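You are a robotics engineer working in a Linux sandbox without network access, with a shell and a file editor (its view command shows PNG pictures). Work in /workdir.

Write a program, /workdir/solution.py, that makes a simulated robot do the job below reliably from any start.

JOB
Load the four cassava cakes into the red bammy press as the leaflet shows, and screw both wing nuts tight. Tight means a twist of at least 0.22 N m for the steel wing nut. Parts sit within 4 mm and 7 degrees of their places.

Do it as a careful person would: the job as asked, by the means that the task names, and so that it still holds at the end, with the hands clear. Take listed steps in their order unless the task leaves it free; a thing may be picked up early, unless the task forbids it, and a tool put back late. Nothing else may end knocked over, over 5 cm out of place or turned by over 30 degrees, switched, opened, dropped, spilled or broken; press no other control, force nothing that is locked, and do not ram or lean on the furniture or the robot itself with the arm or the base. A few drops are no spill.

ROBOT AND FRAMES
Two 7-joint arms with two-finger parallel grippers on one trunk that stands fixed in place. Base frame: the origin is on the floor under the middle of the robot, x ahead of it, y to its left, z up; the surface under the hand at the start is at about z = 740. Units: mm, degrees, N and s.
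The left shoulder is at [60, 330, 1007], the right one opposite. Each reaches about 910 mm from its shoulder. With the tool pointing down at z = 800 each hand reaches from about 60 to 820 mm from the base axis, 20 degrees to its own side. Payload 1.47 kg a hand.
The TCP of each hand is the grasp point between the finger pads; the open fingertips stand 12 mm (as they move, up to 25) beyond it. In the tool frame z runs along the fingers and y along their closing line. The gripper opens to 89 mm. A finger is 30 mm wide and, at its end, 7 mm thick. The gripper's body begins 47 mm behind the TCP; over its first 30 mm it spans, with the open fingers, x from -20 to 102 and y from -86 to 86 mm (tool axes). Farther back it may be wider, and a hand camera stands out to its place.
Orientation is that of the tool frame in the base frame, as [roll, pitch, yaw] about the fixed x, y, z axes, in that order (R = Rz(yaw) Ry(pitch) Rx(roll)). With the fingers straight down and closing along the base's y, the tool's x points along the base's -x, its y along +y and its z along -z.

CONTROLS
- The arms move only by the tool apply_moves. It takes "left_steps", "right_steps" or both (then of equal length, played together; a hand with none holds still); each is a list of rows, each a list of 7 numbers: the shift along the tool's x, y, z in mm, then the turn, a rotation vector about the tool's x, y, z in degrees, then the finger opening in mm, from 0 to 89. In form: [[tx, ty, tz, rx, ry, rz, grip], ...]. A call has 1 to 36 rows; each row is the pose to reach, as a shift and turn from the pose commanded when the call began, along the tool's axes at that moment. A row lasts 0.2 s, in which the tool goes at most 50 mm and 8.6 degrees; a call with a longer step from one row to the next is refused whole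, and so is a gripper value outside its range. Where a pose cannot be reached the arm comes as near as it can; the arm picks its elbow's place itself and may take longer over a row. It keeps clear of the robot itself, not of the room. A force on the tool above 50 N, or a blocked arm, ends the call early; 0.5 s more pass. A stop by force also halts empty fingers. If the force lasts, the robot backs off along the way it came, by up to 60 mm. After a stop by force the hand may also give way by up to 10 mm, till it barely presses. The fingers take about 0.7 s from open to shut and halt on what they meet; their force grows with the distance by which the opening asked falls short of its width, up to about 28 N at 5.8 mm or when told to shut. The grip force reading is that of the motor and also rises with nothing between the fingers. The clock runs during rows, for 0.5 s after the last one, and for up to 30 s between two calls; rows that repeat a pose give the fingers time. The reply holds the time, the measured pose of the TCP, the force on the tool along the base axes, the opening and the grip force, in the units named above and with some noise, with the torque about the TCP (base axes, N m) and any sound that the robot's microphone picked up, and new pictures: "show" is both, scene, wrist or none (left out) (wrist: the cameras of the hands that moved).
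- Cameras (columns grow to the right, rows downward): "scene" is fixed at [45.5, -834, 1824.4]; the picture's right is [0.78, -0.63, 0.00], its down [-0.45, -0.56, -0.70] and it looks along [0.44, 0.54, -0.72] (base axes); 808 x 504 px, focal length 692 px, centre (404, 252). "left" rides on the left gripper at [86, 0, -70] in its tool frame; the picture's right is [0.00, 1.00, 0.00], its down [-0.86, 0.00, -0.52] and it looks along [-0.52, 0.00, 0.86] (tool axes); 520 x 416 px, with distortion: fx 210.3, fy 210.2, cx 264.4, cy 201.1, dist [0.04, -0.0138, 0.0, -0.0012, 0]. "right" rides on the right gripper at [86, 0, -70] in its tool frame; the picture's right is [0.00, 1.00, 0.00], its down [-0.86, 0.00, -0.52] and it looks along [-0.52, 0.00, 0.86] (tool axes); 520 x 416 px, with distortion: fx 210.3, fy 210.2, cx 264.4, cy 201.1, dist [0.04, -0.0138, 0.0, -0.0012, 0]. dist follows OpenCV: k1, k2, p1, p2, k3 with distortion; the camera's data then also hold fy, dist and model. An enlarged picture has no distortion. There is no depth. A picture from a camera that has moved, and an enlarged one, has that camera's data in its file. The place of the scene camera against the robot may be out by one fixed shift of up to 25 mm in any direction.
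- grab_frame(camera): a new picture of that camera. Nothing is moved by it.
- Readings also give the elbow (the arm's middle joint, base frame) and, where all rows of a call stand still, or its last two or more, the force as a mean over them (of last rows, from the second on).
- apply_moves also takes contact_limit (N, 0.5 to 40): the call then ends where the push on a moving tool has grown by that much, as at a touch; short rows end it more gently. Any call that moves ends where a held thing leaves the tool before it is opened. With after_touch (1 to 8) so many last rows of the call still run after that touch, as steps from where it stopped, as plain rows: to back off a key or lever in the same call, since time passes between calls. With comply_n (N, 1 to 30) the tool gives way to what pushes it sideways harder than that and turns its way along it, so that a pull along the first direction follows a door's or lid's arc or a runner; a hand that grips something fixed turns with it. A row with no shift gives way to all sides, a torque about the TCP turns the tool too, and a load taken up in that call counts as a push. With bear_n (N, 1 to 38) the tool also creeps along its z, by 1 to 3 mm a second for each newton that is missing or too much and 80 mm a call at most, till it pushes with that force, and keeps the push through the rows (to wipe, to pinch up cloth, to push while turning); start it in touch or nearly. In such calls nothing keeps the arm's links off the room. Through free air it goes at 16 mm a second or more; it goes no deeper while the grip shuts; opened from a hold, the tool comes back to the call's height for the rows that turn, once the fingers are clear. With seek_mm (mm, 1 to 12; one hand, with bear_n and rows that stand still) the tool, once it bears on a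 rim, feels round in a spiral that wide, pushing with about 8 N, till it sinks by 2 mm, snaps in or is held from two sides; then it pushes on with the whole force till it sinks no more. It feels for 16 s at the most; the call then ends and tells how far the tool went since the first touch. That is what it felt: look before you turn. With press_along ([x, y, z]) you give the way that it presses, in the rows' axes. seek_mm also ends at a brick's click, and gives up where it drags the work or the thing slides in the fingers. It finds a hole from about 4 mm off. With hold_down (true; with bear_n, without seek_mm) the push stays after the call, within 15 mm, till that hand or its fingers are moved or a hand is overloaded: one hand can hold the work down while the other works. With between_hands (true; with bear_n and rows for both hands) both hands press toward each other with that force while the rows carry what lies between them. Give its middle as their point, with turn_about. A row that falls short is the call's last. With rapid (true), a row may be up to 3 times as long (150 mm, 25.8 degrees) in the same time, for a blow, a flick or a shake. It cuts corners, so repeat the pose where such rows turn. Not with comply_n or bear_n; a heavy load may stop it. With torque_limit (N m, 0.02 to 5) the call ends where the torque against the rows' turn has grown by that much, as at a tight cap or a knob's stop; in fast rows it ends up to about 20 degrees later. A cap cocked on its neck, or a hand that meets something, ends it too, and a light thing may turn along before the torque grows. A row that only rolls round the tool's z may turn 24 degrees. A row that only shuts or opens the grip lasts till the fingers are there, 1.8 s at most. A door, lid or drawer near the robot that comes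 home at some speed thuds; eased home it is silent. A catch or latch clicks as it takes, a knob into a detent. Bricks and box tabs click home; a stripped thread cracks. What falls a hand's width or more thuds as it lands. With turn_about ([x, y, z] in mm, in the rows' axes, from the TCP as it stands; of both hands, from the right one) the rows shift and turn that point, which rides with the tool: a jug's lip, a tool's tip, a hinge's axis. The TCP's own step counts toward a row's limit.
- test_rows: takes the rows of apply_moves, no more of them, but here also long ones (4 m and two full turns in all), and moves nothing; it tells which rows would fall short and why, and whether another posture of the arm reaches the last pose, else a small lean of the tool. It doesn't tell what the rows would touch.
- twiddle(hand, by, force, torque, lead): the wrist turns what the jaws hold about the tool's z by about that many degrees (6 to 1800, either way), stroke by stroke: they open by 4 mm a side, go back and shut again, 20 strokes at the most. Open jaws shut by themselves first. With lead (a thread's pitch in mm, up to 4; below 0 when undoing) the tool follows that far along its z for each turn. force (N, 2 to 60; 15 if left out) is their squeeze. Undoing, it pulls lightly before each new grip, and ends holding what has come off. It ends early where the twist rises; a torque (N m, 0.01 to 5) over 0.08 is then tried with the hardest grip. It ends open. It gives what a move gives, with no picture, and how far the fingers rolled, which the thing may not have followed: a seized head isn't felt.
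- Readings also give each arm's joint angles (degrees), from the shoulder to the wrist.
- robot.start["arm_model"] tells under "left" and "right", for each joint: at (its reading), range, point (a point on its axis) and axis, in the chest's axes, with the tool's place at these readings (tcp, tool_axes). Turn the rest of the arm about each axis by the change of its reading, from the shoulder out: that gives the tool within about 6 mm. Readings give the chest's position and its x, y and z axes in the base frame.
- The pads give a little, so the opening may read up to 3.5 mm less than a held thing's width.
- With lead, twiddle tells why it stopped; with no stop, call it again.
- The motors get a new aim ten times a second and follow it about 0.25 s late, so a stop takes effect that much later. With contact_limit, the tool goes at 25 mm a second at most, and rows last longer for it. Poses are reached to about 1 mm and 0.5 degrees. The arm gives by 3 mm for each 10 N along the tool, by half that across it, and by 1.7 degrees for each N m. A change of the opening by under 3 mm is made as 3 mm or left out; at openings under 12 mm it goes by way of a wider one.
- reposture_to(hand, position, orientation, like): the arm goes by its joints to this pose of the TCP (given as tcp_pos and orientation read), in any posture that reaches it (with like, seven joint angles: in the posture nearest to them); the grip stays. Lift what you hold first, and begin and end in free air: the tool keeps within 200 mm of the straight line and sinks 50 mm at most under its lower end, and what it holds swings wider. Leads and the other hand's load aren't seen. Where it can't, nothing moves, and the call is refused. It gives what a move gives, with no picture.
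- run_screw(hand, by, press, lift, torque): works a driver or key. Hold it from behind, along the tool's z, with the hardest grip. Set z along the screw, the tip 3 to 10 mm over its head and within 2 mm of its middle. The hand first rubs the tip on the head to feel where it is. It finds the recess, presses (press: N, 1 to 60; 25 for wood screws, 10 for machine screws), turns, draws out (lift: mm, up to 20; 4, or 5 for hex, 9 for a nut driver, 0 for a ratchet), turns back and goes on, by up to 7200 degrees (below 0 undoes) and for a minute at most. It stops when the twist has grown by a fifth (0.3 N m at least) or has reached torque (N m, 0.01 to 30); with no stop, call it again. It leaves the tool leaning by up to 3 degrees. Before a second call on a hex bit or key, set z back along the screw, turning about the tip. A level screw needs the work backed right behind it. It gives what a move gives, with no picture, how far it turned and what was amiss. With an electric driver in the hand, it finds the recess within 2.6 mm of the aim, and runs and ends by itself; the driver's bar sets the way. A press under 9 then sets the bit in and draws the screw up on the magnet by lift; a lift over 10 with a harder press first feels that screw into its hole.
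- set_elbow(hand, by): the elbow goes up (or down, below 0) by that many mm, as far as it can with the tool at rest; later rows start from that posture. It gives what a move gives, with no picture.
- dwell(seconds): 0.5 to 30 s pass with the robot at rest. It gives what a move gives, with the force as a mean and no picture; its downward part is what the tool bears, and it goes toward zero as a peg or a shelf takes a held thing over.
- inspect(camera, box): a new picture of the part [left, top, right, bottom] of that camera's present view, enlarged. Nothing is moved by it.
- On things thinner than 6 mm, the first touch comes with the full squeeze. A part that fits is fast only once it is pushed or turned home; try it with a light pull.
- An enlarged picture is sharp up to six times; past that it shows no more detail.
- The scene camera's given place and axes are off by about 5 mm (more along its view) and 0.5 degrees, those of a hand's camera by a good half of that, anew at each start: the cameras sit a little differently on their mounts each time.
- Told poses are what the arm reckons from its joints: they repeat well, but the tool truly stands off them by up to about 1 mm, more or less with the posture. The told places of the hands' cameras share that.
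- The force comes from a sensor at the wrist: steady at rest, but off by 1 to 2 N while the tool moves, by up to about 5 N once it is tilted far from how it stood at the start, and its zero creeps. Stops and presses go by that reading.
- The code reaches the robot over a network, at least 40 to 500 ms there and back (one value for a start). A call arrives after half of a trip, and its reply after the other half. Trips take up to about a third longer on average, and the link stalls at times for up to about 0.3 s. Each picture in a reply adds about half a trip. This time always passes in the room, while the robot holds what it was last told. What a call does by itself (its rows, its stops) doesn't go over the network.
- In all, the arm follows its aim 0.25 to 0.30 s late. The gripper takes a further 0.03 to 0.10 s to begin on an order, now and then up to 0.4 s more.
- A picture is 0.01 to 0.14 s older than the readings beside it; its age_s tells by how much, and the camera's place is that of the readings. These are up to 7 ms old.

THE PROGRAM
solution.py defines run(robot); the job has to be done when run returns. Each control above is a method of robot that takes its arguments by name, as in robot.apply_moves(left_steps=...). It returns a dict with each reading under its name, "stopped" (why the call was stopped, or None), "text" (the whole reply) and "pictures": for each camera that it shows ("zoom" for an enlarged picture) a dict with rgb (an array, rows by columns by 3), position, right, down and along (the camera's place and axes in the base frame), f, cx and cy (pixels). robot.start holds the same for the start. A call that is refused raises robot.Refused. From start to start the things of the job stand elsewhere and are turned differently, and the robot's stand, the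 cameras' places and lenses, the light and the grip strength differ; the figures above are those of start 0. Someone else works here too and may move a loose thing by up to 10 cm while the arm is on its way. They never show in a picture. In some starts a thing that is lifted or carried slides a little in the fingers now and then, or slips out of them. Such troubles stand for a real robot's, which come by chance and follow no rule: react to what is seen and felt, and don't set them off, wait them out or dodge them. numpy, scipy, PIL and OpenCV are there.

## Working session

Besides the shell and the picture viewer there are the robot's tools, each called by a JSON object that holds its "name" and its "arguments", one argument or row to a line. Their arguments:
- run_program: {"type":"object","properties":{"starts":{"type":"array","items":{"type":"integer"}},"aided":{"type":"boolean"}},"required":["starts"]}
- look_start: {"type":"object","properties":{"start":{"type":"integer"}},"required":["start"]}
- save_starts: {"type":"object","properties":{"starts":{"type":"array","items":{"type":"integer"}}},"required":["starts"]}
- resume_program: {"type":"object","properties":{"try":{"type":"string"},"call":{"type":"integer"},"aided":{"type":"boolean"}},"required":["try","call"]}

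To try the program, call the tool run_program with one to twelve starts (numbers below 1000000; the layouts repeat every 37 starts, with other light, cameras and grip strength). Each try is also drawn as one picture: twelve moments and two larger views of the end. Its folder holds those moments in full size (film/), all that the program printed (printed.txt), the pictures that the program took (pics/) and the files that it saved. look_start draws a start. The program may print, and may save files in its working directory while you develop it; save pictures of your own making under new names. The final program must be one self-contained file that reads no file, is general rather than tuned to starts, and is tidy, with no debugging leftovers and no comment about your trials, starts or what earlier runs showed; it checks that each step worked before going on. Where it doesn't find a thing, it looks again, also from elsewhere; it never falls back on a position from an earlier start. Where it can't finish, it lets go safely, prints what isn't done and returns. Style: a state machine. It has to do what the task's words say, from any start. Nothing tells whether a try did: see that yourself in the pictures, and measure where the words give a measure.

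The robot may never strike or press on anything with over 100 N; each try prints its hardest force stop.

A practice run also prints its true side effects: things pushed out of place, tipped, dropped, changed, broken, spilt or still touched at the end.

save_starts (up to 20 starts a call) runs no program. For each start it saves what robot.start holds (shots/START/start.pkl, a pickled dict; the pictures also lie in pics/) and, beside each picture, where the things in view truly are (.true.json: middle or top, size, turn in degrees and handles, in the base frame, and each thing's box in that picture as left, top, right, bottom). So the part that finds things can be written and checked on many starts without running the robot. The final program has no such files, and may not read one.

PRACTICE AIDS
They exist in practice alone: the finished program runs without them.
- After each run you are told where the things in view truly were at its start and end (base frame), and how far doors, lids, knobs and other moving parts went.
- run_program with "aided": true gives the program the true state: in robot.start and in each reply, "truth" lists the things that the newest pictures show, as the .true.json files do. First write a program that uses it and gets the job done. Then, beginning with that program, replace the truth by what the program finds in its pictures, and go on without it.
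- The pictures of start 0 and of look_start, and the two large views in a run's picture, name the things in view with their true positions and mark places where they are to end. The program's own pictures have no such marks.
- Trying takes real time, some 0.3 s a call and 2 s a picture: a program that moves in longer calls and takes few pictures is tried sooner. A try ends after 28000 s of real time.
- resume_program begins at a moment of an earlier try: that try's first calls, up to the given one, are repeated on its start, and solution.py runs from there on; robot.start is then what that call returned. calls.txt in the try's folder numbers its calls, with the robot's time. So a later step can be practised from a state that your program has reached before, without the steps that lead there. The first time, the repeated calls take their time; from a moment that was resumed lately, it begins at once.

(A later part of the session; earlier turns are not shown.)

```bash
cd /workdir && cat src/d_world.py
```

```text
# ---------------------------------------------------------------- what stands on the table

COUNT = {"ring": 4, "cake": 4, "plunger": 4, "bar": 1, "nut": 2}
# In the press: the height of a part's foot, and of the rim that it has to pass.
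FOOT = {"ring": PLATE_TOP, "cake": PLATE_TOP, "plunger": 782.0, "bar": 822.0, "nut": 846.6}
RIM = {"ring": RIM_TOP, "cake": 796.0, "plunger": 796.0, "bar": STUD_TOP, "nut": STUD_TOP}
# How a part can lie when it has fallen over: the lean of its axis, and its roll about that axis.
FALLEN = {"ring": ((90, 0),), "cake": ((90, 0),), "plunger": ((90, 0), (111, 0)),
          "nut": ((90, 0), (90, 19), (90, -19), (122, 0))}
GOOD_FIT, FAIR_FIT = 0.55, 0.48

CELL = 3.0
MAP = np.stack(np.meshgrid(np.arange(150, 1080, CELL), np.arange(-990, 690, CELL), 0.0, indexing="ij"), -1)[:, :, 0]


def top_view(views, test, z):
    """A map of the level z: the share of views whose colour there passes the test (NaN: unseen)."""
    votes, seen = np.zeros(MAP.shape[:2]), np.zeros(MAP.shape[:2])
    for view in views:
        pixels = view.project(MAP + z * UP)
        inside = view.contains(pixels)
        votes += inside * test(*np.moveaxis(view.sample(view.field("colour"), pixels), -1, 0))
        seen += inside
    return np.where(seen > 0, votes / np.maximum(seen, 1), np.nan)


def best_rectangle(image, half_length, half_width, angles):
    """The pose of the rectangle that best fits a patch of a map, and how well it does."""
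    image = np.nan_to_num(image, nan=0.3).astype(np.float32)
    reach = int((np.hypot(half_length, half_width) + 20) / CELL)
    line = np.arange(-reach, reach + 1) * CELL
    grid = np.stack(np.meshgrid(line, line, 0.0, indexing="ij"), -1)[:, :, 0]

    def match(angle):
        outside = (np.abs(grid @ about_z(angle))[..., :2] - (half_length, half_width)).max(-1)
        inner = np.clip(0.5 - outside / CELL, 0, 1) * (outside > -20)
        band = np.clip(0.5 + outside / CELL, 0, 1) * (outside < 14)
        scores = cv2.filter2D(image, -1, (inner / inner.sum() - band / band.sum()).astype(np.float32))
        return scores.max(), angle, np.unravel_index(scores.argmax(), scores.shape)

    rough = max(match(angle) for angle in angles)[1]
    score, angle, cell = max(match(angle) for angle in rough + np.arange(-2.5, 2.6, 0.5))
    return Pose(MAP[cell] + TABLE * UP, about_z(angle)), score


def drain_holes(view, press):
    """The drain holes that a picture shows: their places on the press and their pixels."""
    red, scale = cv2.GaussianBlur(view.rgb[..., 0], (0, 0), 0.6), view.scale(press.p)
    darkness = (1 - red / (cv2.medianBlur(red, 2 * int(5 * scale) + 1) + 1.0)).astype(np.float32)
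    spots = np.minimum(cv2.GaussianBlur(darkness, (0, 0), 0.6 * scale), 0.25)
    shifts, places, pixels = disc(13, 0.6), [], []
    for seat in SEATS:
        holes = toward(np.arange(0.0, 360, 60)) * DRAIN_RADIUS + (seat, 0, PLATE_TOP - TABLE)
        shift = shifts[view.sample(spots, view.project(press(holes) + shifts[:, None])).sum(1).argmax()]
        found = []
        for hole in holes:
            pixel, reach = view.project(press(hole) + shift), int(3.6 * view.scale(press(hole))) + 1
            if view.contains(pixel, reach + 1):
                u, v = pixel.round().astype(int) - reach
                patch = darkness[v:v + 2 * reach + 1, u:u + 2 * reach + 1]
                weights = np.clip(patch / max(patch.max(), 1e-3) - 0.35, 0, 0.4)
                if patch.max() > 0.2 and weights.sum() - weights[1:-1, 1:-1].sum() < 0.1:
                    found.append((hole, np.tensordot(np.indices(patch.shape)[::-1], weights, 2) / weights.sum() + (u, v)))
        if len(found) >= 4:
            places += [hole for hole, _ in found]
            pixels += [pixel for _, pixel in found]
    return np.array(places), np.array(pixels)


def looks_like(view, kind, pose):
    """Whether the picture has the colour of this kind of part where it would be, or the bar's holes."""
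    covered = view.cover(SHAPES[kind].solids, pose)
    if not covered.any():
        return False
    if kind == "bar":
        return view.fit(SHAPES["bar end"], pose, (1, 1, 0.01, 0.01, 0.01, 0.01)).quality > 0.4
    if kind == "cake" and np.median(view.field("colour")[covered]) < 0.95:
        return False
    red, _, blue = np.median(view.field("soft")[covered], axis=0) + 4
    low, high = {"plunger": (1.35, 9), "cake": (0.85, 1.6), "nut": (0.6, 1.45)}.get(kind, (0, 99))
    return low < red / blue < high


def foreign(view, bed, scale):
    """Mask of what lies on the red press or the brown bar and is not of its colour."""
    red, green, blue = np.moveaxis(np.log(view.field("colour")), -1, 0)
    kernel = np.ones((int(5 * scale) + 1,) * 2, np.uint8)
    bed = cv2.erode(bed.astype(np.uint8), kernel) > 0
    if not bed.any():
        return bed
    pale = red - green < 0.35 * np.median((red - green)[bed])
    yellow = green - blue > np.median((green - blue)[bed]) + 0.25
    return cv2.morphologyEx((bed & (pale | yellow)).astype(np.uint8), cv2.MORPH_OPEN, kernel[::2, ::2]) > 0


def stood_up(pose, rest=0.0):
    """The pose turned about its foot, the shortest way, until it leans by no more than the rest."""
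    return pose.turned(turn(unit(np.cross(pose.axis, UP)) * max(0.0, pose.lean - rest)), pose.p)


class Part:
    """A ring, cake, plunger, bar or nut; slot is its place in the press once it sits there."""

    def __init__(self, kind, pose, sharpness=0.0, slot=None, propped=False):
        self.kind, self.shape, self.pose = kind, SHAPES[kind], pose
        self.sharpness, self.slot, self.propped, self.last_view = sharpness, slot, propped, None

    @property
    def middle(self):
        return self.pose(self.shape.middle)

    @property
    def upright(self):
        return self.pose.lean < 25


class World:
    """The press, the tray, the leaflet and the parts, as the pictures have shown them."""

    def __init__(self):
        self.fixtures, self.parts = {}, []

    @property
    def press(self):
        return self.fixtures["press"]

    def loose(self, kind=None):
        return [part for part in self.parts if part.slot is None and kind in (None, part.kind)]

    def seated(self, kind):
        return {part.slot: part for part in self.parts if part.kind == kind and part.slot is not None}

    def free_slots(self, kind):
        return [slot for slot in range(COUNT[kind]) if slot not in self.seated(kind)]

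    def missing(self):
        return [kind for kind, count in COUNT.items() if sum(p.kind == kind for p in self.parts) < count]

    def bodies(self, without=None):
        return ([(SHAPES[name], pose) for name, pose in self.fixtures.items()]
                + [(part.shape, part.pose) for part in self.parts if part is not without])

    def screens(self, point, without=None, but=()):
        """What may hide things near this point."""
        return [(shape, pose) for shape, pose in self.bodies(without)
                if shape not in but and flat_distance(pose(shape.middle), point) < shape.size + 90]

    def floor(self, point):
        tray = self.fixtures.get("tray")
        return TRAY_FLOOR if tray and np.abs(tray.local(point)[:2]).max() < TRAY_HALF else TABLE

    def distance(self, points, limit, without=None):
        """Distance of each point from the nearest thing over the table, up to the limit."""
        flat = points.reshape(-1, 3)
        result = np.full(len(flat), float(limit))
        low = np.flatnonzero(flat[:, 2] < STUD_TOP + 30 + limit)
        for shape, pose in self.bodies(without):
            corners = pose(shape.corners)
            near = low if corners[:, 2].max() < STUD_TOP + 30 else np.arange(len(flat))
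            for axis in (1, 0, 2):
                values = flat[near, axis]
                near = near[(values > corners[:, axis].min() - limit) & (values < corners[:, axis].max() + limit)]
            if len(near):
                result[near] = np.minimum(result[near], shape.distance(pose.local(flat[near]), limit))
        return result.reshape(points.shape[:-1])

    def refined(self, views, name, pose):
        """The pose of a large thing by its edges, in the view that shows most of them."""
        fits = [view.locate(SHAPES[name], [pose], 6, screens=self.screens(pose.p, but=[SHAPES[name]]))
                for view in views if len(view.visible(SHAPES[name], pose)[0]) > 30]
        fits = [fit for fit in fits if fit.quality > GOOD_FIT and fit.pose.gap(pose)[0] < 10]
        return max(fits, key=lambda fit: fit.quality * fit.count).pose if fits else pose

    def find_fixtures(self, views):
        """Finds the press, the tray and the leaflet by colour and size."""
        if "press" not in self.fixtures:
            red = top_view(views, lambda r, g, b: r > 1.5 * np.maximum(g, b), PLATE_TOP - 2)
            pose, score = best_rectangle(red, *PLATE_HALF, np.arange(0, 180, 4.0))
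            if score < 0.5:
                return
            self.fixtures["press"] = self.refined(views, "press", pose)

        blue = top_view(views, lambda r, g, b: b > 1.5 * r, TRAY_TOP - 3) * self.on_table(MAP, -10)
        pose, score = best_rectangle(blue, TRAY_HALF, TRAY_HALF, np.arange(0, 90, 4.0))
        if score > 0.4:
            self.fixtures["tray"] = self.refined(views, "tray", pose)

        white = top_view(views, lambda r, g, b: np.minimum(r, b) > 1.3, TABLE) * self.on_table(MAP, -10)
        pose, score = best_rectangle(white, LEAFLET_WIDTH / 2, 7, np.arange(-150, -30, 4.0))
        if score > 0.3:
            self.fixtures["leaflet"] = self.refined(views, "leaflet", pose @ Pose([0, -7, 0]))

    def find_bar(self, views):
        """Finds the bar, while it is loose, by colour and size."""
        if self.seated("bar"):
            return
        self.parts = [part for part in self.parts if part.kind != "bar"]
        brown = top_view(views, lambda r, g, b: r > 1.12 * g, TABLE + 15) * self.on_table(MAP, -10)
        brown[(np.abs(self.press.local(MAP)[..., :2]) < np.add(PLATE_HALF, 6)).all(-1)] = 0
        pose, score = best_rectangle(brown, 172, 18, np.arange(0, 180, 4.0))
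        if score > 0.5:
            self.parts.append(Part("bar", self.refined(views, "bar", pose)))

    def on_table(self, points, margin=0.0):
        return (np.abs(points - self.press.p)[..., :2] < WORKPLACE - margin).all(-1)

    def slot_pose(self, kind, slot):
        ring = self.seated("ring").get(slot) if kind in ("cake", "plunger") else None
        place = ring.pose.p if ring else self.press(({"bar": (0,), "nut": STUDS}.get(kind, SEATS)[slot], 0, 0))
        return Pose([place[0], place[1], FOOT[kind]], self.press.R)

    def sight_ring(self, view, slot, screens):
        """Measures a seated ring anew, since each camera has small errors of its own."""
        ring = self.seated("ring")[slot]
        screens = screens + [(part.shape, part.pose) for part in self.parts if part.slot is not None and part is not ring]
        fit = view.locate(ring.shape, [ring.pose], 5, (3, 3, 0.8, 0.01, 0.01, 0.01), screens)
        note("target", round(fit.quality, 2), fit.count, fit.pose.p - ring.pose.p)  #dev
        draw(view, ring.shape, fit.pose, screens, True)  #dev
        if fit.quality > GOOD_FIT:
            ring.pose = Pose([*fit.pose.p[:2], FOOT["ring"]])

    def in_slot(self, view, kind, slot):
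        """The part of this kind, if the view shows one sitting squarely in this slot."""
        if kind in ("cake", "plunger"):
            self.sight_ring(view, slot, [(SHAPES[kind], self.slot_pose(kind, slot))])
        shape, seat = SHAPES["cake top" if kind == "cake" else kind], self.slot_pose(kind, slot)
        screens = [(part.shape, part.pose) for part in self.parts if part.slot is not None and part.kind != kind]
        poses = [seat @ Pose(np.zeros(3), about_z(angle)) for angle in (range(0, 180, 10) if kind == "nut" else [0])]
        lean = 5 if kind == "nut" else 0.4 if kind == "bar" else 1
        play = 2.5 if kind in ("cake", "plunger") else 4.5
        fit = view.locate(shape, poses, play, (1.5, 1.5, 1.5, lean, lean, 10 if kind == "nut" else 0.5), screens)
        note("in slot", kind, slot, round(fit.quality, 2), fit.count, fit.pose.p - seat.p, "lean", round(fit.pose.lean, 1))  #dev
        draw(view, shape, fit.pose, screens)  #dev
        square = (flat_distance(fit.pose.p, seat.p) < play + 1 and abs(fit.pose.p[2] - seat.p[2]) < 4
                  and fit.pose.lean < 3 + 2 * lean)
        needed = {"cake": 0.82, "bar": FAIR_FIT}.get(kind, 0.6)
        if square and fit.quality > needed and fit.count > 20 and (kind != "cake" or self.filled(view, slot)):
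            return Part(kind, Pose([*fit.pose.p[:2], seat.p[2]], stood_up(fit.pose).R), slot=slot)
        return None

    def filled(self, view, slot):
        """Whether something hides the red floor of a seated ring."""
        ring = self.seated("ring")[slot]
        floor = disc(19, 2) + 0.5 * UP
        pixels = view.project(ring.pose(floor[~ring.shape.hides(floor, ring.pose.local(view.eye))]))
        pixels = pixels[view.contains(pixels)]
        if len(pixels) < 20:
            return False
        red, green, _ = view.sample(view.field("colour"), pixels[None])[0].T
        return np.mean(red > 1.25 * green) < 0.3

    def rest_poses(self, kind, at, fallen, turns=None):
        shape, floor = SHAPES[kind], self.floor(at)
        if fallen:
            turns = turns or range(0, 180 if kind in ("ring", "cake") else 360, 15)
            return [shape.resting(about_z(a) @ turn([lean, 0, 0]) @ about_z(roll), at, floor)
                    for lean, roll in FALLEN[kind] for a in turns]
        return [shape.resting(about_z(a), at, floor) for a in (range(0, 180, 15) if kind == "nut" else [0])]

    def recognise(self, view, kind, poses, radius, freedom=None, without=None):
        """The best fit of a loose part near these poses; its quality is 0 if the colour is wrong."""
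        shape = SHAPES[kind]
        if freedom is None and poses[0].lean > 25:
            freedom = (20, 20, 0.5, 4, 4, 20)
        elif freedom is None:
            freedom = ON_THE_FLAT if kind in ("nut", "bar") else SLIDING
        fit = view.locate(shape, poses, radius, freedom, self.screens(poses[0].p, without))
        seen = fit.count > (0.4 if without else 0.6) * len(shape.outline(fit.pose, view.eye)[0])
        return fit if seen and looks_like(view, kind, fit.pose) else fit._replace(quality=0.0)

    def clutter(self, view):
        """Mask of what a picture shows besides the known things."""
        mask = view.field("edge") > max(6.0, 2.6 * view.field("floor"))
        beds = [(SHAPES["press"], self.press)] + [(part.shape, part.pose) for part in self.parts if part.kind == "bar"]
        for shape, pose in beds:
            mask &= ~view.cover(shape.solids, pose, 3.5)
            if self.missing():
                mask |= foreign(view, view.cover(shape.solids[:1], pose), view.scale(pose.p))
        mask &= ~view.cover(SHAPES["press"].solids[5:], self.press, 3.5)
        for shape, pose in view.screens + self.bodies():
            if all(shape is not bed for bed, _ in beds):
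                mask &= ~view.cover(shape.solids[1:] if shape is SHAPES["tray"] else shape.solids, pose, 3.5)
        return mask

    def observe(self, view):
        """Brings the loose parts up to date: those that are there, gone or new in this view."""
        doubted = []
        for part in self.loose():
            pixels = view.project(part.pose(part.shape.corners))
            if view.contains(pixels).mean() < 0.45 and not view.contains(view.project(part.middle)):
                continue
            poses = [part.pose]
            if not part.upright and not part.propped:
                poses += self.rest_poses(part.kind, part.middle, True, [heading(part.pose.axis) + 90])
            fit = self.recognise(view, part.kind, poses, 10, FREELY if part.propped else None, part)
            if fit.quality > (FAIR_FIT if part.propped else GOOD_FIT):
                part.last_view = view
                sharpness = view.scale(part.middle) * fit.quality * np.sqrt(fit.count)
                if sharpness > 0.7 * part.sharpness or fit.pose.gap(part.pose)[0] > 2:
                    part.pose, part.sharpness = fit.pose, sharpness
            elif part.kind != "bar" and view.contains(pixels).all() and fit.count > 40:
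                doubted.append(part)
        self.parts = [part for part in self.parts if part not in doubted]
        self.find_small_things(view)
        clutter = self.clutter(view)
        self.parts += [part for part in doubted
                       if clutter[view.cover(part.shape.solids, part.pose, 1)].mean() > 0.12]

    def patches(self, view):
        """The unexplained patches of a picture, the largest first: where each lies, and its size."""
        mask = self.clutter(view).astype(np.uint8)
        count, labels = cv2.connectedComponents(cv2.dilate(mask, np.ones((7, 7), np.uint8)))
        found = []
        for label in range(1, count):
            rows, columns = np.nonzero((labels == label) & (mask > 0))
            spots = view.lift(np.c_[columns, rows], TABLE + 18)
            at = (spots.min(0) + spots.max(0)) / 2
            size, area = flat_norm(spots - at).max(), len(spots) / view.scale(at) ** 2
            if 7 < size < 110 and area > 30 and self.on_table(at):
                found.append((area, at, size))
        return [patch[1:] for patch in sorted(found, key=lambda patch: -patch[0])]

    def find_small_things(self, view, lost=None):
        """Tries the outlines of the small parts on each patch; of a lost kind, in any pose."""
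        tried = []
        while len(tried) < (4 if lost else 30) and lost in (None, *self.missing()):
            fresh = [(at, size) for at, size in self.patches(view) if all(flat_distance(at, old) > 3 for old in tried)]
            if not fresh:
                return
            at, size = fresh[0]
            tried.append(at)
            part = self.identify_propped(view, lost, at, size) if lost else self.identify(view, at, size)
            if part:
                part.last_view = view
                self.parts.append(part)

    def identify(self, view, at, size):
        """The part that rests flat on the table or the tray at this patch, if there is one."""
        rounds = [([("ring", False), ("cake", False), ("plunger", False)], 0.78),
                  ([("nut", False), ("nut", True)], GOOD_FIT),
                  ([(kind, True) for kind in ("ring", "cake", "plunger") if kind in self.missing()], 0.7)]
        fits = []
        for trials, needed in rounds:
            for kind, fallen in trials:
                radius = max(12, size - 8) if kind == "nut" else max(22, size)
                fit = self.recognise(view, kind, self.rest_poses(kind, at, fallen), radius)
                part = Part(kind, fit.pose, view.scale(at) * fit.quality * np.sqrt(fit.count))
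                if self.distance(part.middle[None], 12)[0] > 4 and self.on_table(part.middle):
                    fits.append((fit.quality, part))
            good = [(quality * part.sharpness, part) for quality, part in fits if quality > needed]
            if good:
                return max(good, key=lambda pair: pair[0])[1]
        return None

    def identify_propped(self, view, kind, at, size):
        """A part of this kind that lies at this patch on top of something or leans on it."""
        shape, fits = SHAPES[kind], []
        leans = np.arange(0, 91 if kind in ("ring", "cake") else 181, 22.5)
        axes = [about_z(a) @ turn([lean, 0, 0]) @ about_z(spin) for lean in leans
                for a in (range(0, 360, 30) if lean % 180 else [0])
                for spin in ([0] if kind != "nut" else (0, 60, 120) if lean % 180 else range(0, 180, 20))]
        for level in (TABLE + 4, PLATE_TOP + 3, RIM["cake"], FOOT["bar"] + 18):
            middle = view.lift(view.project(at), level + shape.middle[2] + 2)
            if level < PLATE_TOP or self.distance(middle[None], 60)[0] < shape.size + 12:
                poses = [Pose(middle - R @ shape.middle, R) for R in axes]
                fit = self.recognise(view, kind, poses, max(16, size - 10), FREELY)
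                corners = fit.pose(shape.corners)
                gap = min(corners[:, 2].min() - TABLE, self.distance(corners, 30).min())
                note("propped", kind, level, round(fit.quality, 2), fit.count, fit.pose(shape.middle), round(fit.pose.lean), "gap", round(gap, 1))  #dev
                if fit.quality > FAIR_FIT and -8 < gap < 10:
                    fits.append(fit)
        if not fits:
            return None
        pose = max(fits, key=lambda fit: fit.quality).pose
        if kind in ("ring", "cake") and pose.lean > 90:
            pose = pose.turned(turn(180 * pose.R[:, 0]), pose(shape.middle))
        return Part(kind, pose, propped=True)
```

```bash
cd /workdir && cat src/c_view.py src/e_hand.py
```

```text
# ---------------------------------------------------------------- pictures

Fit = namedtuple("Fit", "pose quality count")

# How far a fit may move a thing: along x, y, z (mm) and about them (degrees).
SLIDING = (20, 20, 0.01, 0.01, 0.01, 0.01)
ON_THE_FLAT = (20, 20, 0.01, 0.01, 0.01, 20)
FREELY = (20, 20, 20, 20, 20, 20)


class View:
    """An enlarged hand camera picture: a pinhole camera with its image."""

    def __init__(self, picture, correction=np.zeros(6), screens=()):
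        self.picture, self.rgb, self.screens = picture, picture["rgb"], list(screens)
        left, _, right = np.linalg.svd(np.array([picture[k] for k in ("right", "down", "along")]).T)
        self.told = Pose(picture["position"], left @ right)
        self.focal = float(picture["f"])
        self.centre = np.array([picture["cx"], picture["cy"]]) - 0.5
        self.limits = np.array(self.rgb.shape[1::-1])
        self.correct(correction)
        self._fields = {}

    def correct(self, correction):
        self.camera = self.told @ Pose(correction[:3], turn(correction[3:]))
        self.eye = self.camera.p
        return self

    def project(self, points):
        q = self.camera.local(points)
        return q[..., :2] / np.maximum(q[..., 2:], 1.0) * self.focal + self.centre

    def lift(self, pixels, z):
        """Where the rays through these pixels meet the level z."""
        x = (np.asarray(pixels, float) - self.centre) / self.focal
        rays = np.concatenate([x, np.ones(x.shape[:-1] + (1,))], -1) @ self.camera.R.T
        return self.eye + rays * ((z - self.eye[2]) / np.minimum(rays[..., 2:], -1e-3))

    def contains(self, pixels, margin=2):
        return ((pixels >= margin) & (pixels < self.limits - 1 - margin)).all(-1)

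    def scale(self, point):
        """Pixels per mm at this point."""
        return self.focal / max(self.camera.local(point)[2], 30.0)

    def sample(self, image, pixels):
        pixels = np.clip(pixels, -9999, 9999).astype(np.float32)
        return cv2.remap(image, pixels[..., 0], pixels[..., 1], cv2.INTER_LINEAR)

    def cover(self, solids, pose, grow=0.0):
        """Mask of the pixels that these solids cover."""
        mask = np.zeros(self.rgb.shape[:2], np.uint8)
        for _, corners in solids:
            points = pose(corners)
            points = points[self.camera.local(points)[:, 2] > 10]
            if len(points) > 2:
                hull = cv2.convexHull(np.clip(self.project(points), -9999, 9999).round().astype(np.int32))
                cv2.fillConvexPoly(mask, hull, 1)
                cv2.polylines(mask, [hull], True, 1, min(200, 1 + int(2 * grow * self.scale(points.mean(0)))))
        return mask > 0

    def field(self, name):
        """Smoothed, white-balanced and edge images, made when first asked for."""
        if not self._fields:
            soft = cv2.GaussianBlur(self.rgb.astype(np.float32), (0, 0), 1.0)
            tone = np.sqrt(soft + 8) * 20
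            gx, gy = (cv2.Sobel(tone, cv2.CV_32F, *d, ksize=3, scale=1 / 8) for d in ((1, 0), (0, 1)))
            power = (gx * gx + gy * gy).sum(2)
            floor = max(1.5, 2.2 * float(np.sqrt(np.percentile(power, 40))))
            double = np.dstack([(gx * gx - gy * gy).sum(2), 2 * (gx * gy).sum(2)])
            colours = soft[::4, ::4].reshape(-1, 3) + 4
            saturation = np.ptp(colours, axis=1) / colours.max(1)
            grey = np.median(colours[saturation <= max(0.3, np.percentile(saturation, 5))], axis=0)
            self._fields = {"soft": soft, "colour": (soft + 4) / grey, "tone": tone, "floor": floor,
                            "edge": np.sqrt(power), "grain": double / (power + (1.5 * floor) ** 2)[..., None]}
        return self._fields[name]

    def trace(self, points, tangents):
        """Pixels and image normals of edge points."""
        pixels = self.project(points)
        along = unit(self.project(points + 0.05 * tangents) - pixels)
        return pixels, np.c_[along[:, 1], -along[:, 0]]

    def find_edges(self, pixels, normals, reach):
        """Offset to the best edge along each normal, and whether there is one."""
        steps = np.arange(-reach - 1, reach + 1.01, 0.5)
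        lines = pixels[:, None] + steps[None, :, None] * normals[:, None]
        aside = 2 * (normals[:, None, ::-1] * (1, -1))
        left, middle, right = (self.sample(self.field("tone"), lines + k * aside) for k in (-1, 0, 1))
        tone = (left + middle + right) / 3
        slope = np.linalg.norm(tone[:, 2:] - tone[:, :-2], axis=2)
        crossing = np.linalg.norm(right - left, axis=2)[:, 2:-2] / 4
        before, here, after = slope[:, :-2], slope[:, 1:-1], slope[:, 2:]
        steps, floor = steps[2:-2], 0.65 * self.field("floor")
        peaks = (here >= before) & (here >= after) & (here > floor) & (crossing < 0.55 * here)
        merit = peaks * np.minimum(here, 8 * floor) * np.exp(-(steps / reach) ** 2)
        rows, best = np.arange(len(pixels)), merit.argmax(1)
        a, b, c = before[rows, best], here[rows, best], after[rows, best]
        return steps[best] + np.clip(0.25 * (a - c) / (a - 2 * b + c - 1e-6), -0.25, 0.25), merit[rows, best] > 0

    def visible(self, shape, pose, screens=()):
        points, tangents = shape.outline(pose, self.eye, self.screens + list(screens))
        inside = self.contains(self.project(pose(points)), 4)
        return points[inside], tangents[inside]

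    def search(self, shape, poses, radius, screens, keep):
        """Slides each pose over a level disc and gives the best matches of the outline."""
        middle = poses[0](shape.middle)
        step = max(1.0, 1.3 / self.scale(middle), radius / 22)
        grain = cv2.GaussianBlur(self.field("grain"), (0, 0), 0.45 * step * self.scale(middle))
        shifts, matches = disc(radius, step), []
        for pose in poses:
            points, tangents = self.visible(shape, pose, screens)
            if len(points) < 12:
                continue
            thin = slice(None, None, 1 + len(points) // 130)
            points, tangents = pose(points[thin]), tangents[thin] @ pose.R.T
            want = doubled(self.trace(points, tangents)[1]).astype(np.float32)
            x, y, z = ((shifts @ self.camera.R).T[..., None].astype(np.float32)
                       + self.camera.local(points).T[:, None].astype(np.float32))
            columns, rows = (value / z * self.focal + float(centre) for value, centre in zip((x, y), self.centre))
            scores = cv2.remap(grain, columns, rows, cv2.INTER_LINEAR).reshape(len(shifts), -1) @ want.ravel() / len(want)
            matches.append((scores.max(), pose.shifted(shifts[scores.argmax()])))
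        return [pose for _, pose in sorted(matches, key=lambda m: -m[0])[:keep]]

    def fit(self, shape, start, freedom=ON_THE_FLAT, screens=(), frame=np.eye(3), reaches=(1.6, 1.0, 0.7)):
        """Draws the outline onto the picture's edges; freedom counts along the frame's axes."""
        middle, freedom = start(shape.middle), np.array(freedom, float)
        scale = self.scale(middle)

        def moved(x):
            R = turn(frame @ (x[3:] * freedom[3:]))
            return Pose(middle + frame @ (x[:3] * freedom[:3]) + R @ (start.p - middle), R @ start.R)

        x = np.zeros(6)
        for reach in (*reaches, None):
            pose = moved(x)
            points, tangents = self.visible(shape, pose, screens)
            if len(points) < 12:
                return Fit(pose, 0.0, 0)
            pixels, normals = self.trace(pose(points), tangents @ pose.R.T)
            offsets, good = self.find_edges(pixels, normals, max(2.0, round((reach or 0.7) * scale)))
            if reach is None or good.sum() < 8:
                return Fit(pose, float(np.mean(good & (np.abs(offsets) < max(0.9, 0.4 * scale)))), len(points))
            edges = pixels + offsets[:, None] * normals
            noise = max(0.5, 0.2 * scale)
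            for _ in range(4):
                def misses(y):
                    return ((self.project(moved(y)(points[good])) - edges[good]) * normals[good]).sum(1) / noise
                miss = misses(x)
                slopes = np.array([(misses(x + 1e-3 * e) - miss) / 1e-3 for e in np.eye(6)]).T
                weights = 0.25 / (1 + miss ** 2)
                x = x - np.linalg.solve(slopes.T @ (slopes * weights[:, None]) + np.eye(6),
                                        slopes.T @ (miss * weights) + x)

    def locate(self, shape, poses, radius, freedom=ON_THE_FLAT, screens=(), frame=np.eye(3)):
        """The best fit that starts from one of these poses, each slid by up to the radius."""
        keep, reaches = (8, (4.0, 2.5, 1.6, 1.0, 0.7)) if freedom is FREELY else (3, (1.6, 1.0, 0.7))
        starts = self.search(shape, poses, radius, screens, keep) + (poses if len(poses) == 1 else [])
        fits = [self.fit(shape, pose, freedom, screens, frame, reaches) for pose in starts]
        return max(fits, key=lambda f: f.quality, default=Fit(poses[0], 0.0, 0))


def doubled(normals):
    """Directions as double angles, so that an edge matches whichever side is the brighter."""
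    return np.c_[normals[:, 0] ** 2 - normals[:, 1] ** 2, 2 * normals[:, 0] * normals[:, 1]]
# ---------------------------------------------------------------- the arms

class Trouble(Exception):
    """A step did not work out; the job looks again and goes on from what it then sees."""


def tool_axes(yaw, tilt):
    """Fingers down with the camera trailing the heading yaw; tilt leans the fingers toward it."""
    return about_z(yaw) @ turn(np.multiply.outer(tilt, [0.0, -1.0, 0.0])) @ np.diag([-1.0, 1.0, -1.0])


def straight(start, end, step):
    """Poses along the straight way from one pose to another, at most step mm apart."""
    vector = turn_vector(start.R.T @ end.R)
    count = int(max(np.linalg.norm(end.p - start.p) / step, np.linalg.norm(vector) / min(step, 7))) + 1
    return [Pose(start.p + (end.p - start.p) * s, start.R @ turn(vector * s)) for s in np.arange(1, count + 1) / count]


class Hand:
    """One arm with its gripper and camera."""

    def __init__(self, robot, name, readings, world):
        self.robot, self.name, self.readings, self.world = robot, name, readings, world
        self.side = 1 if name == "left" else -1
        self.shoulder = np.add(readings["chest position"], (60, 330 * self.side, 0))
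        self.asked = min(89.0, self.read("opening"))
        self.correction, self.calibrated = np.zeros(6), False
        place = self.shoulder + (500, 250 * self.side, 50)
        self.parking = Pose(place, tool_axes(heading(place - self.shoulder) + 90 * self.side, 0.0))

    def read(self, name):
        return self.readings[f"{self.name}_{name}"]

    @property
    def pose(self):
        return Pose(self.read("tcp_pos"), Rotation.from_euler("xyz", self.read("orientation"), degrees=True).as_matrix())

    def command(self, control, **arguments):
        reply = getattr(self.robot, control)(**arguments)
        self.readings.update(reply)
        return reply

    @property
    def gripping(self):
        return self.read("gripper_force") > 0.6

    # Reach

    def twist_of(self, positions, axes):
        """The tool's yaw against the arm's bearing, 0 to 360 over the range of the last joint."""
        return self.side * (heading(axes[..., 1]) - 90 - heading(positions - self.shoulder)) % 360

    @property
    def twist(self):
        joint = 180 + self.read("joint angles")[6]
        return joint + wrap(self.twist_of(self.pose.p, self.pose.R) - joint)

    @property
    def winding(self):
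        """How far the upper arm has wound out of the posture with the elbow on top."""
        return abs(self.read("joint angles")[2])

    def slack(self, positions, axes):
        """How far tool poses lie inside the arm's range, in mm or degrees; below 0 is outside."""
        z = axes[..., 2]
        wrist = positions - 247 * z - self.shoulder
        outward = toward(heading(wrist))
        forearm = outward
        for _ in range(3):
            inward = unit(dot(forearm, z)[..., None] * z - forearm)
            arm = wrist + 76 * inward
            length = np.linalg.norm(arm, axis=-1)
            drop = (np.arccos(np.clip((length ** 2 + 351 ** 2 - 298 ** 2) / (2 * 351 * length), -1, 1))
                    + np.radians(12.7) - np.arcsin(arm[..., 2] / length))[..., None]
            forearm = toward(heading(arm)) * np.cos(drop) - UP * np.sin(drop)
        return np.minimum.reduce([
            638 - length, flat_norm(arm) - 190, flat_norm(wrist + self.shoulder) - 290,
            3 * (angle_between(axes[..., 0], inward) - 10), 3 * (angle_between(z, forearm) - 18),
            angle_between(inward, outward) - 85])

    def gaps(self, positions, axes, opening, without=None, load=None, swept=False):
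        """For each tool pose, the free room round each point of the hand and of its load."""
        points, room = hand_points(round(opening), swept)
        if load is not None:
            points, room = np.vstack([points, load]), np.r_[room, np.zeros(len(load))]
        cloud = positions[:, None] + points @ np.swapaxes(axes, 1, 2)
        return self.world.distance(cloud, 26, without) - room, cloud[..., 2] - TABLE - room

    # Moving

    def follow(self, poses, **options):
        """Moves through the poses; gives the reason if the robot stopped on the way."""
        poses = list(poses)
        while poses:
            here, rows = self.pose, [np.zeros(6)]
            while poses and len(rows) <= 36:
                row = np.r_[here.local(poses[0].p), turn_vector(here.R.T @ poses[0].R)]
                if len(rows) > 1 and (np.linalg.norm(row[3:]) > 150 or np.linalg.norm(row[3:] - rows[-1][3:]) > 8.5):
                    break
                rows.append(row)
                poses.pop(0)
            steps = [[*map(float, row), float(self.asked)] for row in rows[1:]]
            stopped = self.command("apply_moves", **{f"{self.name}_steps": steps}, **options)["stopped"]
            if stopped:
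                return stopped
        return None

    def go(self, poses):
        """Follows the poses through free air and checks that it has arrived."""
        stopped = self.follow([*poses, poses[-1]])
        distance, angle = self.pose.gap(poses[-1])
        if stopped or distance > 5 or angle > 3:
            raise Trouble(stopped or f"the {self.name} arm fell {distance:.0f} mm and {angle:.0f} degrees short")

    def go_straight(self, goal, step=20):
        self.go(straight(self.pose, goal, step))

    def settle(self, goal, tolerance=0.35):
        """Takes out what is left of the level distance to the goal."""
        for _ in range(3):
            if flat_distance(self.pose.p, goal.p) > tolerance:
                self.go([goal])

    def lower(self, goal, force, step=1.5):
        """Goes down gently until it is at the goal or meets this force; gives what is left."""
        self.follow(straight(self.pose, goal, step), contact_limit=force)
        return self.pose.p[2] - goal.p[2]

    def seek(self, width):
        """Bears down lightly and feels round in a spiral for the hole under what it holds."""
        down = (-UP @ self.pose.R).tolist()
        self.follow([self.pose] * 2, bear_n=4.5, seek_mm=width, press_along=down)

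    def wiggle(self):
        """Bears down a little and sways what it holds, so that it slips off a ledge."""
        pose = self.pose.raised(-1)
        swayed = [pose.turned(about_z(angle), pose.p) for angle in (0.8, -0.8)]
        swayed += [pose.shifted(side * pose.R[:, 1]) for side in (1.3, -1.3)]
        self.follow([*(pose for pose in swayed for _ in range(3)), pose])

    def roll(self, by, step, torque):
        """Turns the hand about its axis along the thread; tells whether this torque stopped it."""
        angles = np.linspace(0, by, min(36, int(abs(by) / step) + 1) + 1)[1:].tolist()
        steps = [[0.0, 0.0, max(0.0, angle) / 360 * THREAD_PITCH, 0.0, 0.0, angle, self.asked] for angle in angles]
        stopped = self.command("apply_moves", **{f"{self.name}_steps": steps}, torque_limit=torque)["stopped"]
        if stopped and "torque" not in stopped:
            raise Trouble(stopped)
        return bool(stopped)

    def set_opening(self, opening, rows=1):
        self.asked = float(np.clip(opening, 0, 89))
        self.follow([self.pose] * rows)

    def travel(self, goal, opening=None, load=None):
        """Rises, swings round the shoulder as low as is safe, and sinks to the goal."""
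        opening = self.asked if opening is None else opening
        start = self.pose
        way = self.way(start, goal, max(opening, self.read("opening")), load)
        rise = straight(start, way[0], 20) + way[:1] if way[0].p[2] > start.p[2] + 1 else []
        if rise and opening != self.asked:
            self.go(rise)
            rise = []
        self.asked = opening
        sink = way[-1:] + straight(way[-1], goal, 20) if way[-1].p[2] > goal.p[2] + 1 else []
        self.go(rise + way + sink)

    def way(self, start, goal, opening, load):
        def described(pose, twist):
            offset = pose.p - self.shoulder
            yaw = heading(offset) + self.side * twist
            tilt = np.degrees(np.arctan2(pose.axis @ toward(yaw), -pose.axis[2]))
            return np.r_[heading(offset), flat_norm(offset), twist, tilt, turn_vector(tool_axes(yaw, tilt).T @ pose.R)]

        a, b = described(start, self.twist), described(goal, self.twist_of(goal.p, goal.R))
        least = min(0.0, self.slack(start.p, start.R), self.slack(goal.p, goal.R)) - 2
        fine = np.linspace(0, 1, 400)[:, None]
        early, late, first, middle, last = (np.clip(n * fine - k, 0, 1) for n, k in ((2, 0), (2, 1), (3, 0), (3, 1), (3, 2)))
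        # When the twist changes, when the old tilt goes and when the new one comes.
        timings = ((fine, fine, fine), (early, early, early), (late, late, late), (middle, first, last))
        options = sorted((z + 0.2 * bulge + 8 * timing, z, bulge, timing)
                         for z in np.arange(min(start.p[2], goal.p[2]), 1150, 12)
                         for bulge in (0, 80, 170) for timing in range(len(timings)))
        shapes = {}
        for _, z, bulge, timing in options:
            if (bulge, timing) not in shapes:
                twisted, gone, come = timings[timing]
                values = (a * (1 - np.hstack([fine, fine, twisted, *[gone] * 4]))
                          + b * np.hstack([fine, fine, twisted, *[come] * 4]))
                radius = values[:, 1:2] - bulge * np.sin(np.pi * fine)
                shapes[bulge, timing] = (self.shoulder + toward(values[:, 0]) * radius,
                                         tool_axes(values[:, 0] + self.side * values[:, 2], values[:, 3]) @ turn(values[:, 4:]))
            positions, axes = shapes[bulge, timing]
            positions[:, 2] = np.linspace(max(z, start.p[2]), max(z, goal.p[2]), len(fine))
            turned = np.linalg.norm(np.diff(axes, axis=0), axis=(1, 2)) / np.radians(6.5) / np.sqrt(2)
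            progress = np.r_[0, np.cumsum(np.maximum(np.linalg.norm(np.diff(positions, axis=0), axis=1) / 32, turned))]
            rows = np.searchsorted(progress, np.linspace(0, progress[-1], int(progress[-1]) + 2)).clip(max=len(fine) - 1)
            positions, axes = positions[rows], axes[rows]
            if self.slack(positions, axes).min() > least:
                around, above = self.gaps(positions, axes, opening, load=load, swept=True)
                if around.min() > 11 and above.min() > 50:
                    return [Pose(p, R) for p, R in zip(positions, axes)]
        raise Trouble(f"the {self.name} arm has no free way")

    def untangle(self):
        """Brings the joints back to their usual posture, at the parking place."""
        orientation = Rotation.from_matrix(self.parking.R).as_euler("xyz", degrees=True)
        self.command("reposture_to", hand=self.name, position=self.parking.p.tolist(),
                     orientation=orientation.tolist(), like=[-27.0, 12.0, 0.0, 85.0, 0.0, 80.0, -90.0])

    def park(self):
        if self.pose.gap(self.parking)[0] > 10 and not (self.winding > 20 and self.pose.p[2] > 1040):
            self.travel(self.parking)
        if self.winding > 20:
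            self.untangle()

    # Looking

    def view(self, box):
        reply = self.robot.inspect(camera=self.name, box=[int(value) for value in box])
        fingers = Shape(finger_solids(self.read("opening")) + PALM)
        return View(reply["pictures"]["zoom"], self.correction, [(fingers, self.pose)])

    def look(self, point, radius):
        """An enlarged picture of what lies within the radius of this point."""
        there = (self.pose @ Pose(CAMERA_PLACE, CAMERA_AXES)).local(point)
        half = np.array([5, 4]) * np.clip(round(radius * CAMERA_FOCAL / there[2] / 4), 9, 52)
        centre = np.clip((there[:2] / there[2] * CAMERA_FOCAL + CAMERA_CENTRE).round(), half, CAMERA_SIZE - half)
        return self.view([*(centre - half), *(centre + half)])

    def viewpoint(self, point, distance, twists, slant=20):
        """The easiest pose from which the camera sees the point that far off the tool's axis."""
        twists, tilts = (grid.ravel() for grid in np.meshgrid(twists, np.arange(-30.0, 31, 10)))
        axes = tool_axes(heading(point - self.shoulder) + self.side * twists, tilts)
        positions = point - axes @ (CAMERA_PLACE + distance * turn([0, -slant, 0]) @ UP)
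        around, above = self.gaps(positions, axes, 89, swept=True)
        slack = self.slack(positions, axes)
        costs = np.abs(tilts) + np.maximum(0, 25 - slack) + 0.05 * np.abs(self.twist_of(positions, axes) - self.twist)
        costs[(slack < 0) | (around.min(1) < 12) | (above.min(1) < 55)] = np.inf
        best = costs.argmin()
        return Pose(positions[best], axes[best]) if np.isfinite(costs[best]) else None

    def calibrate(self, trust):
        """Finds how the camera sits on the hand, from the press's drain holes seen from three sides.

        The press's pose is fitted along, within trust (mm) of where it was thought to be.
        """
        press, sightings = self.world.press, []
        point = press([np.clip(press.local(self.shoulder)[0] - 20, -1, 1) * 33, 0, PLATE_TOP - TABLE])
        for first in (20, 100, 180, 260):
            pose = self.viewpoint(point, 200, np.arange(first, first + 51, 10.0)) if len(sightings) < 3 else None
            if pose:
                self.travel(pose)
                view = self.look(point, 110)
                places, pixels = drain_holes(view, press)
                sightings += [(view, places, pixels)] * (len(places) >= 9)
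        if not sightings:
            return

        def moved(x):
            return Pose(press.p + (x[6], x[7], 0), about_z(x[8]) @ press.R)

        def misses(x):
            found = [(view.correct(x[:6]).project(moved(x)(places)) - pixels).ravel() for view, places, pixels in sightings]
            return np.concatenate([*found, 0.7 * x / (4, 4, 4, 0.5, 0.5, 0.5, trust, trust, trust / 8)])

        x = least_squares(misses, np.zeros(9), loss="soft_l1", f_scale=0.5).x
        if np.median(np.abs(misses(x))) < 1:
            self.correction, self.calibrated = x[:6], True
            self.world.fixtures["press"] = moved(x)
```

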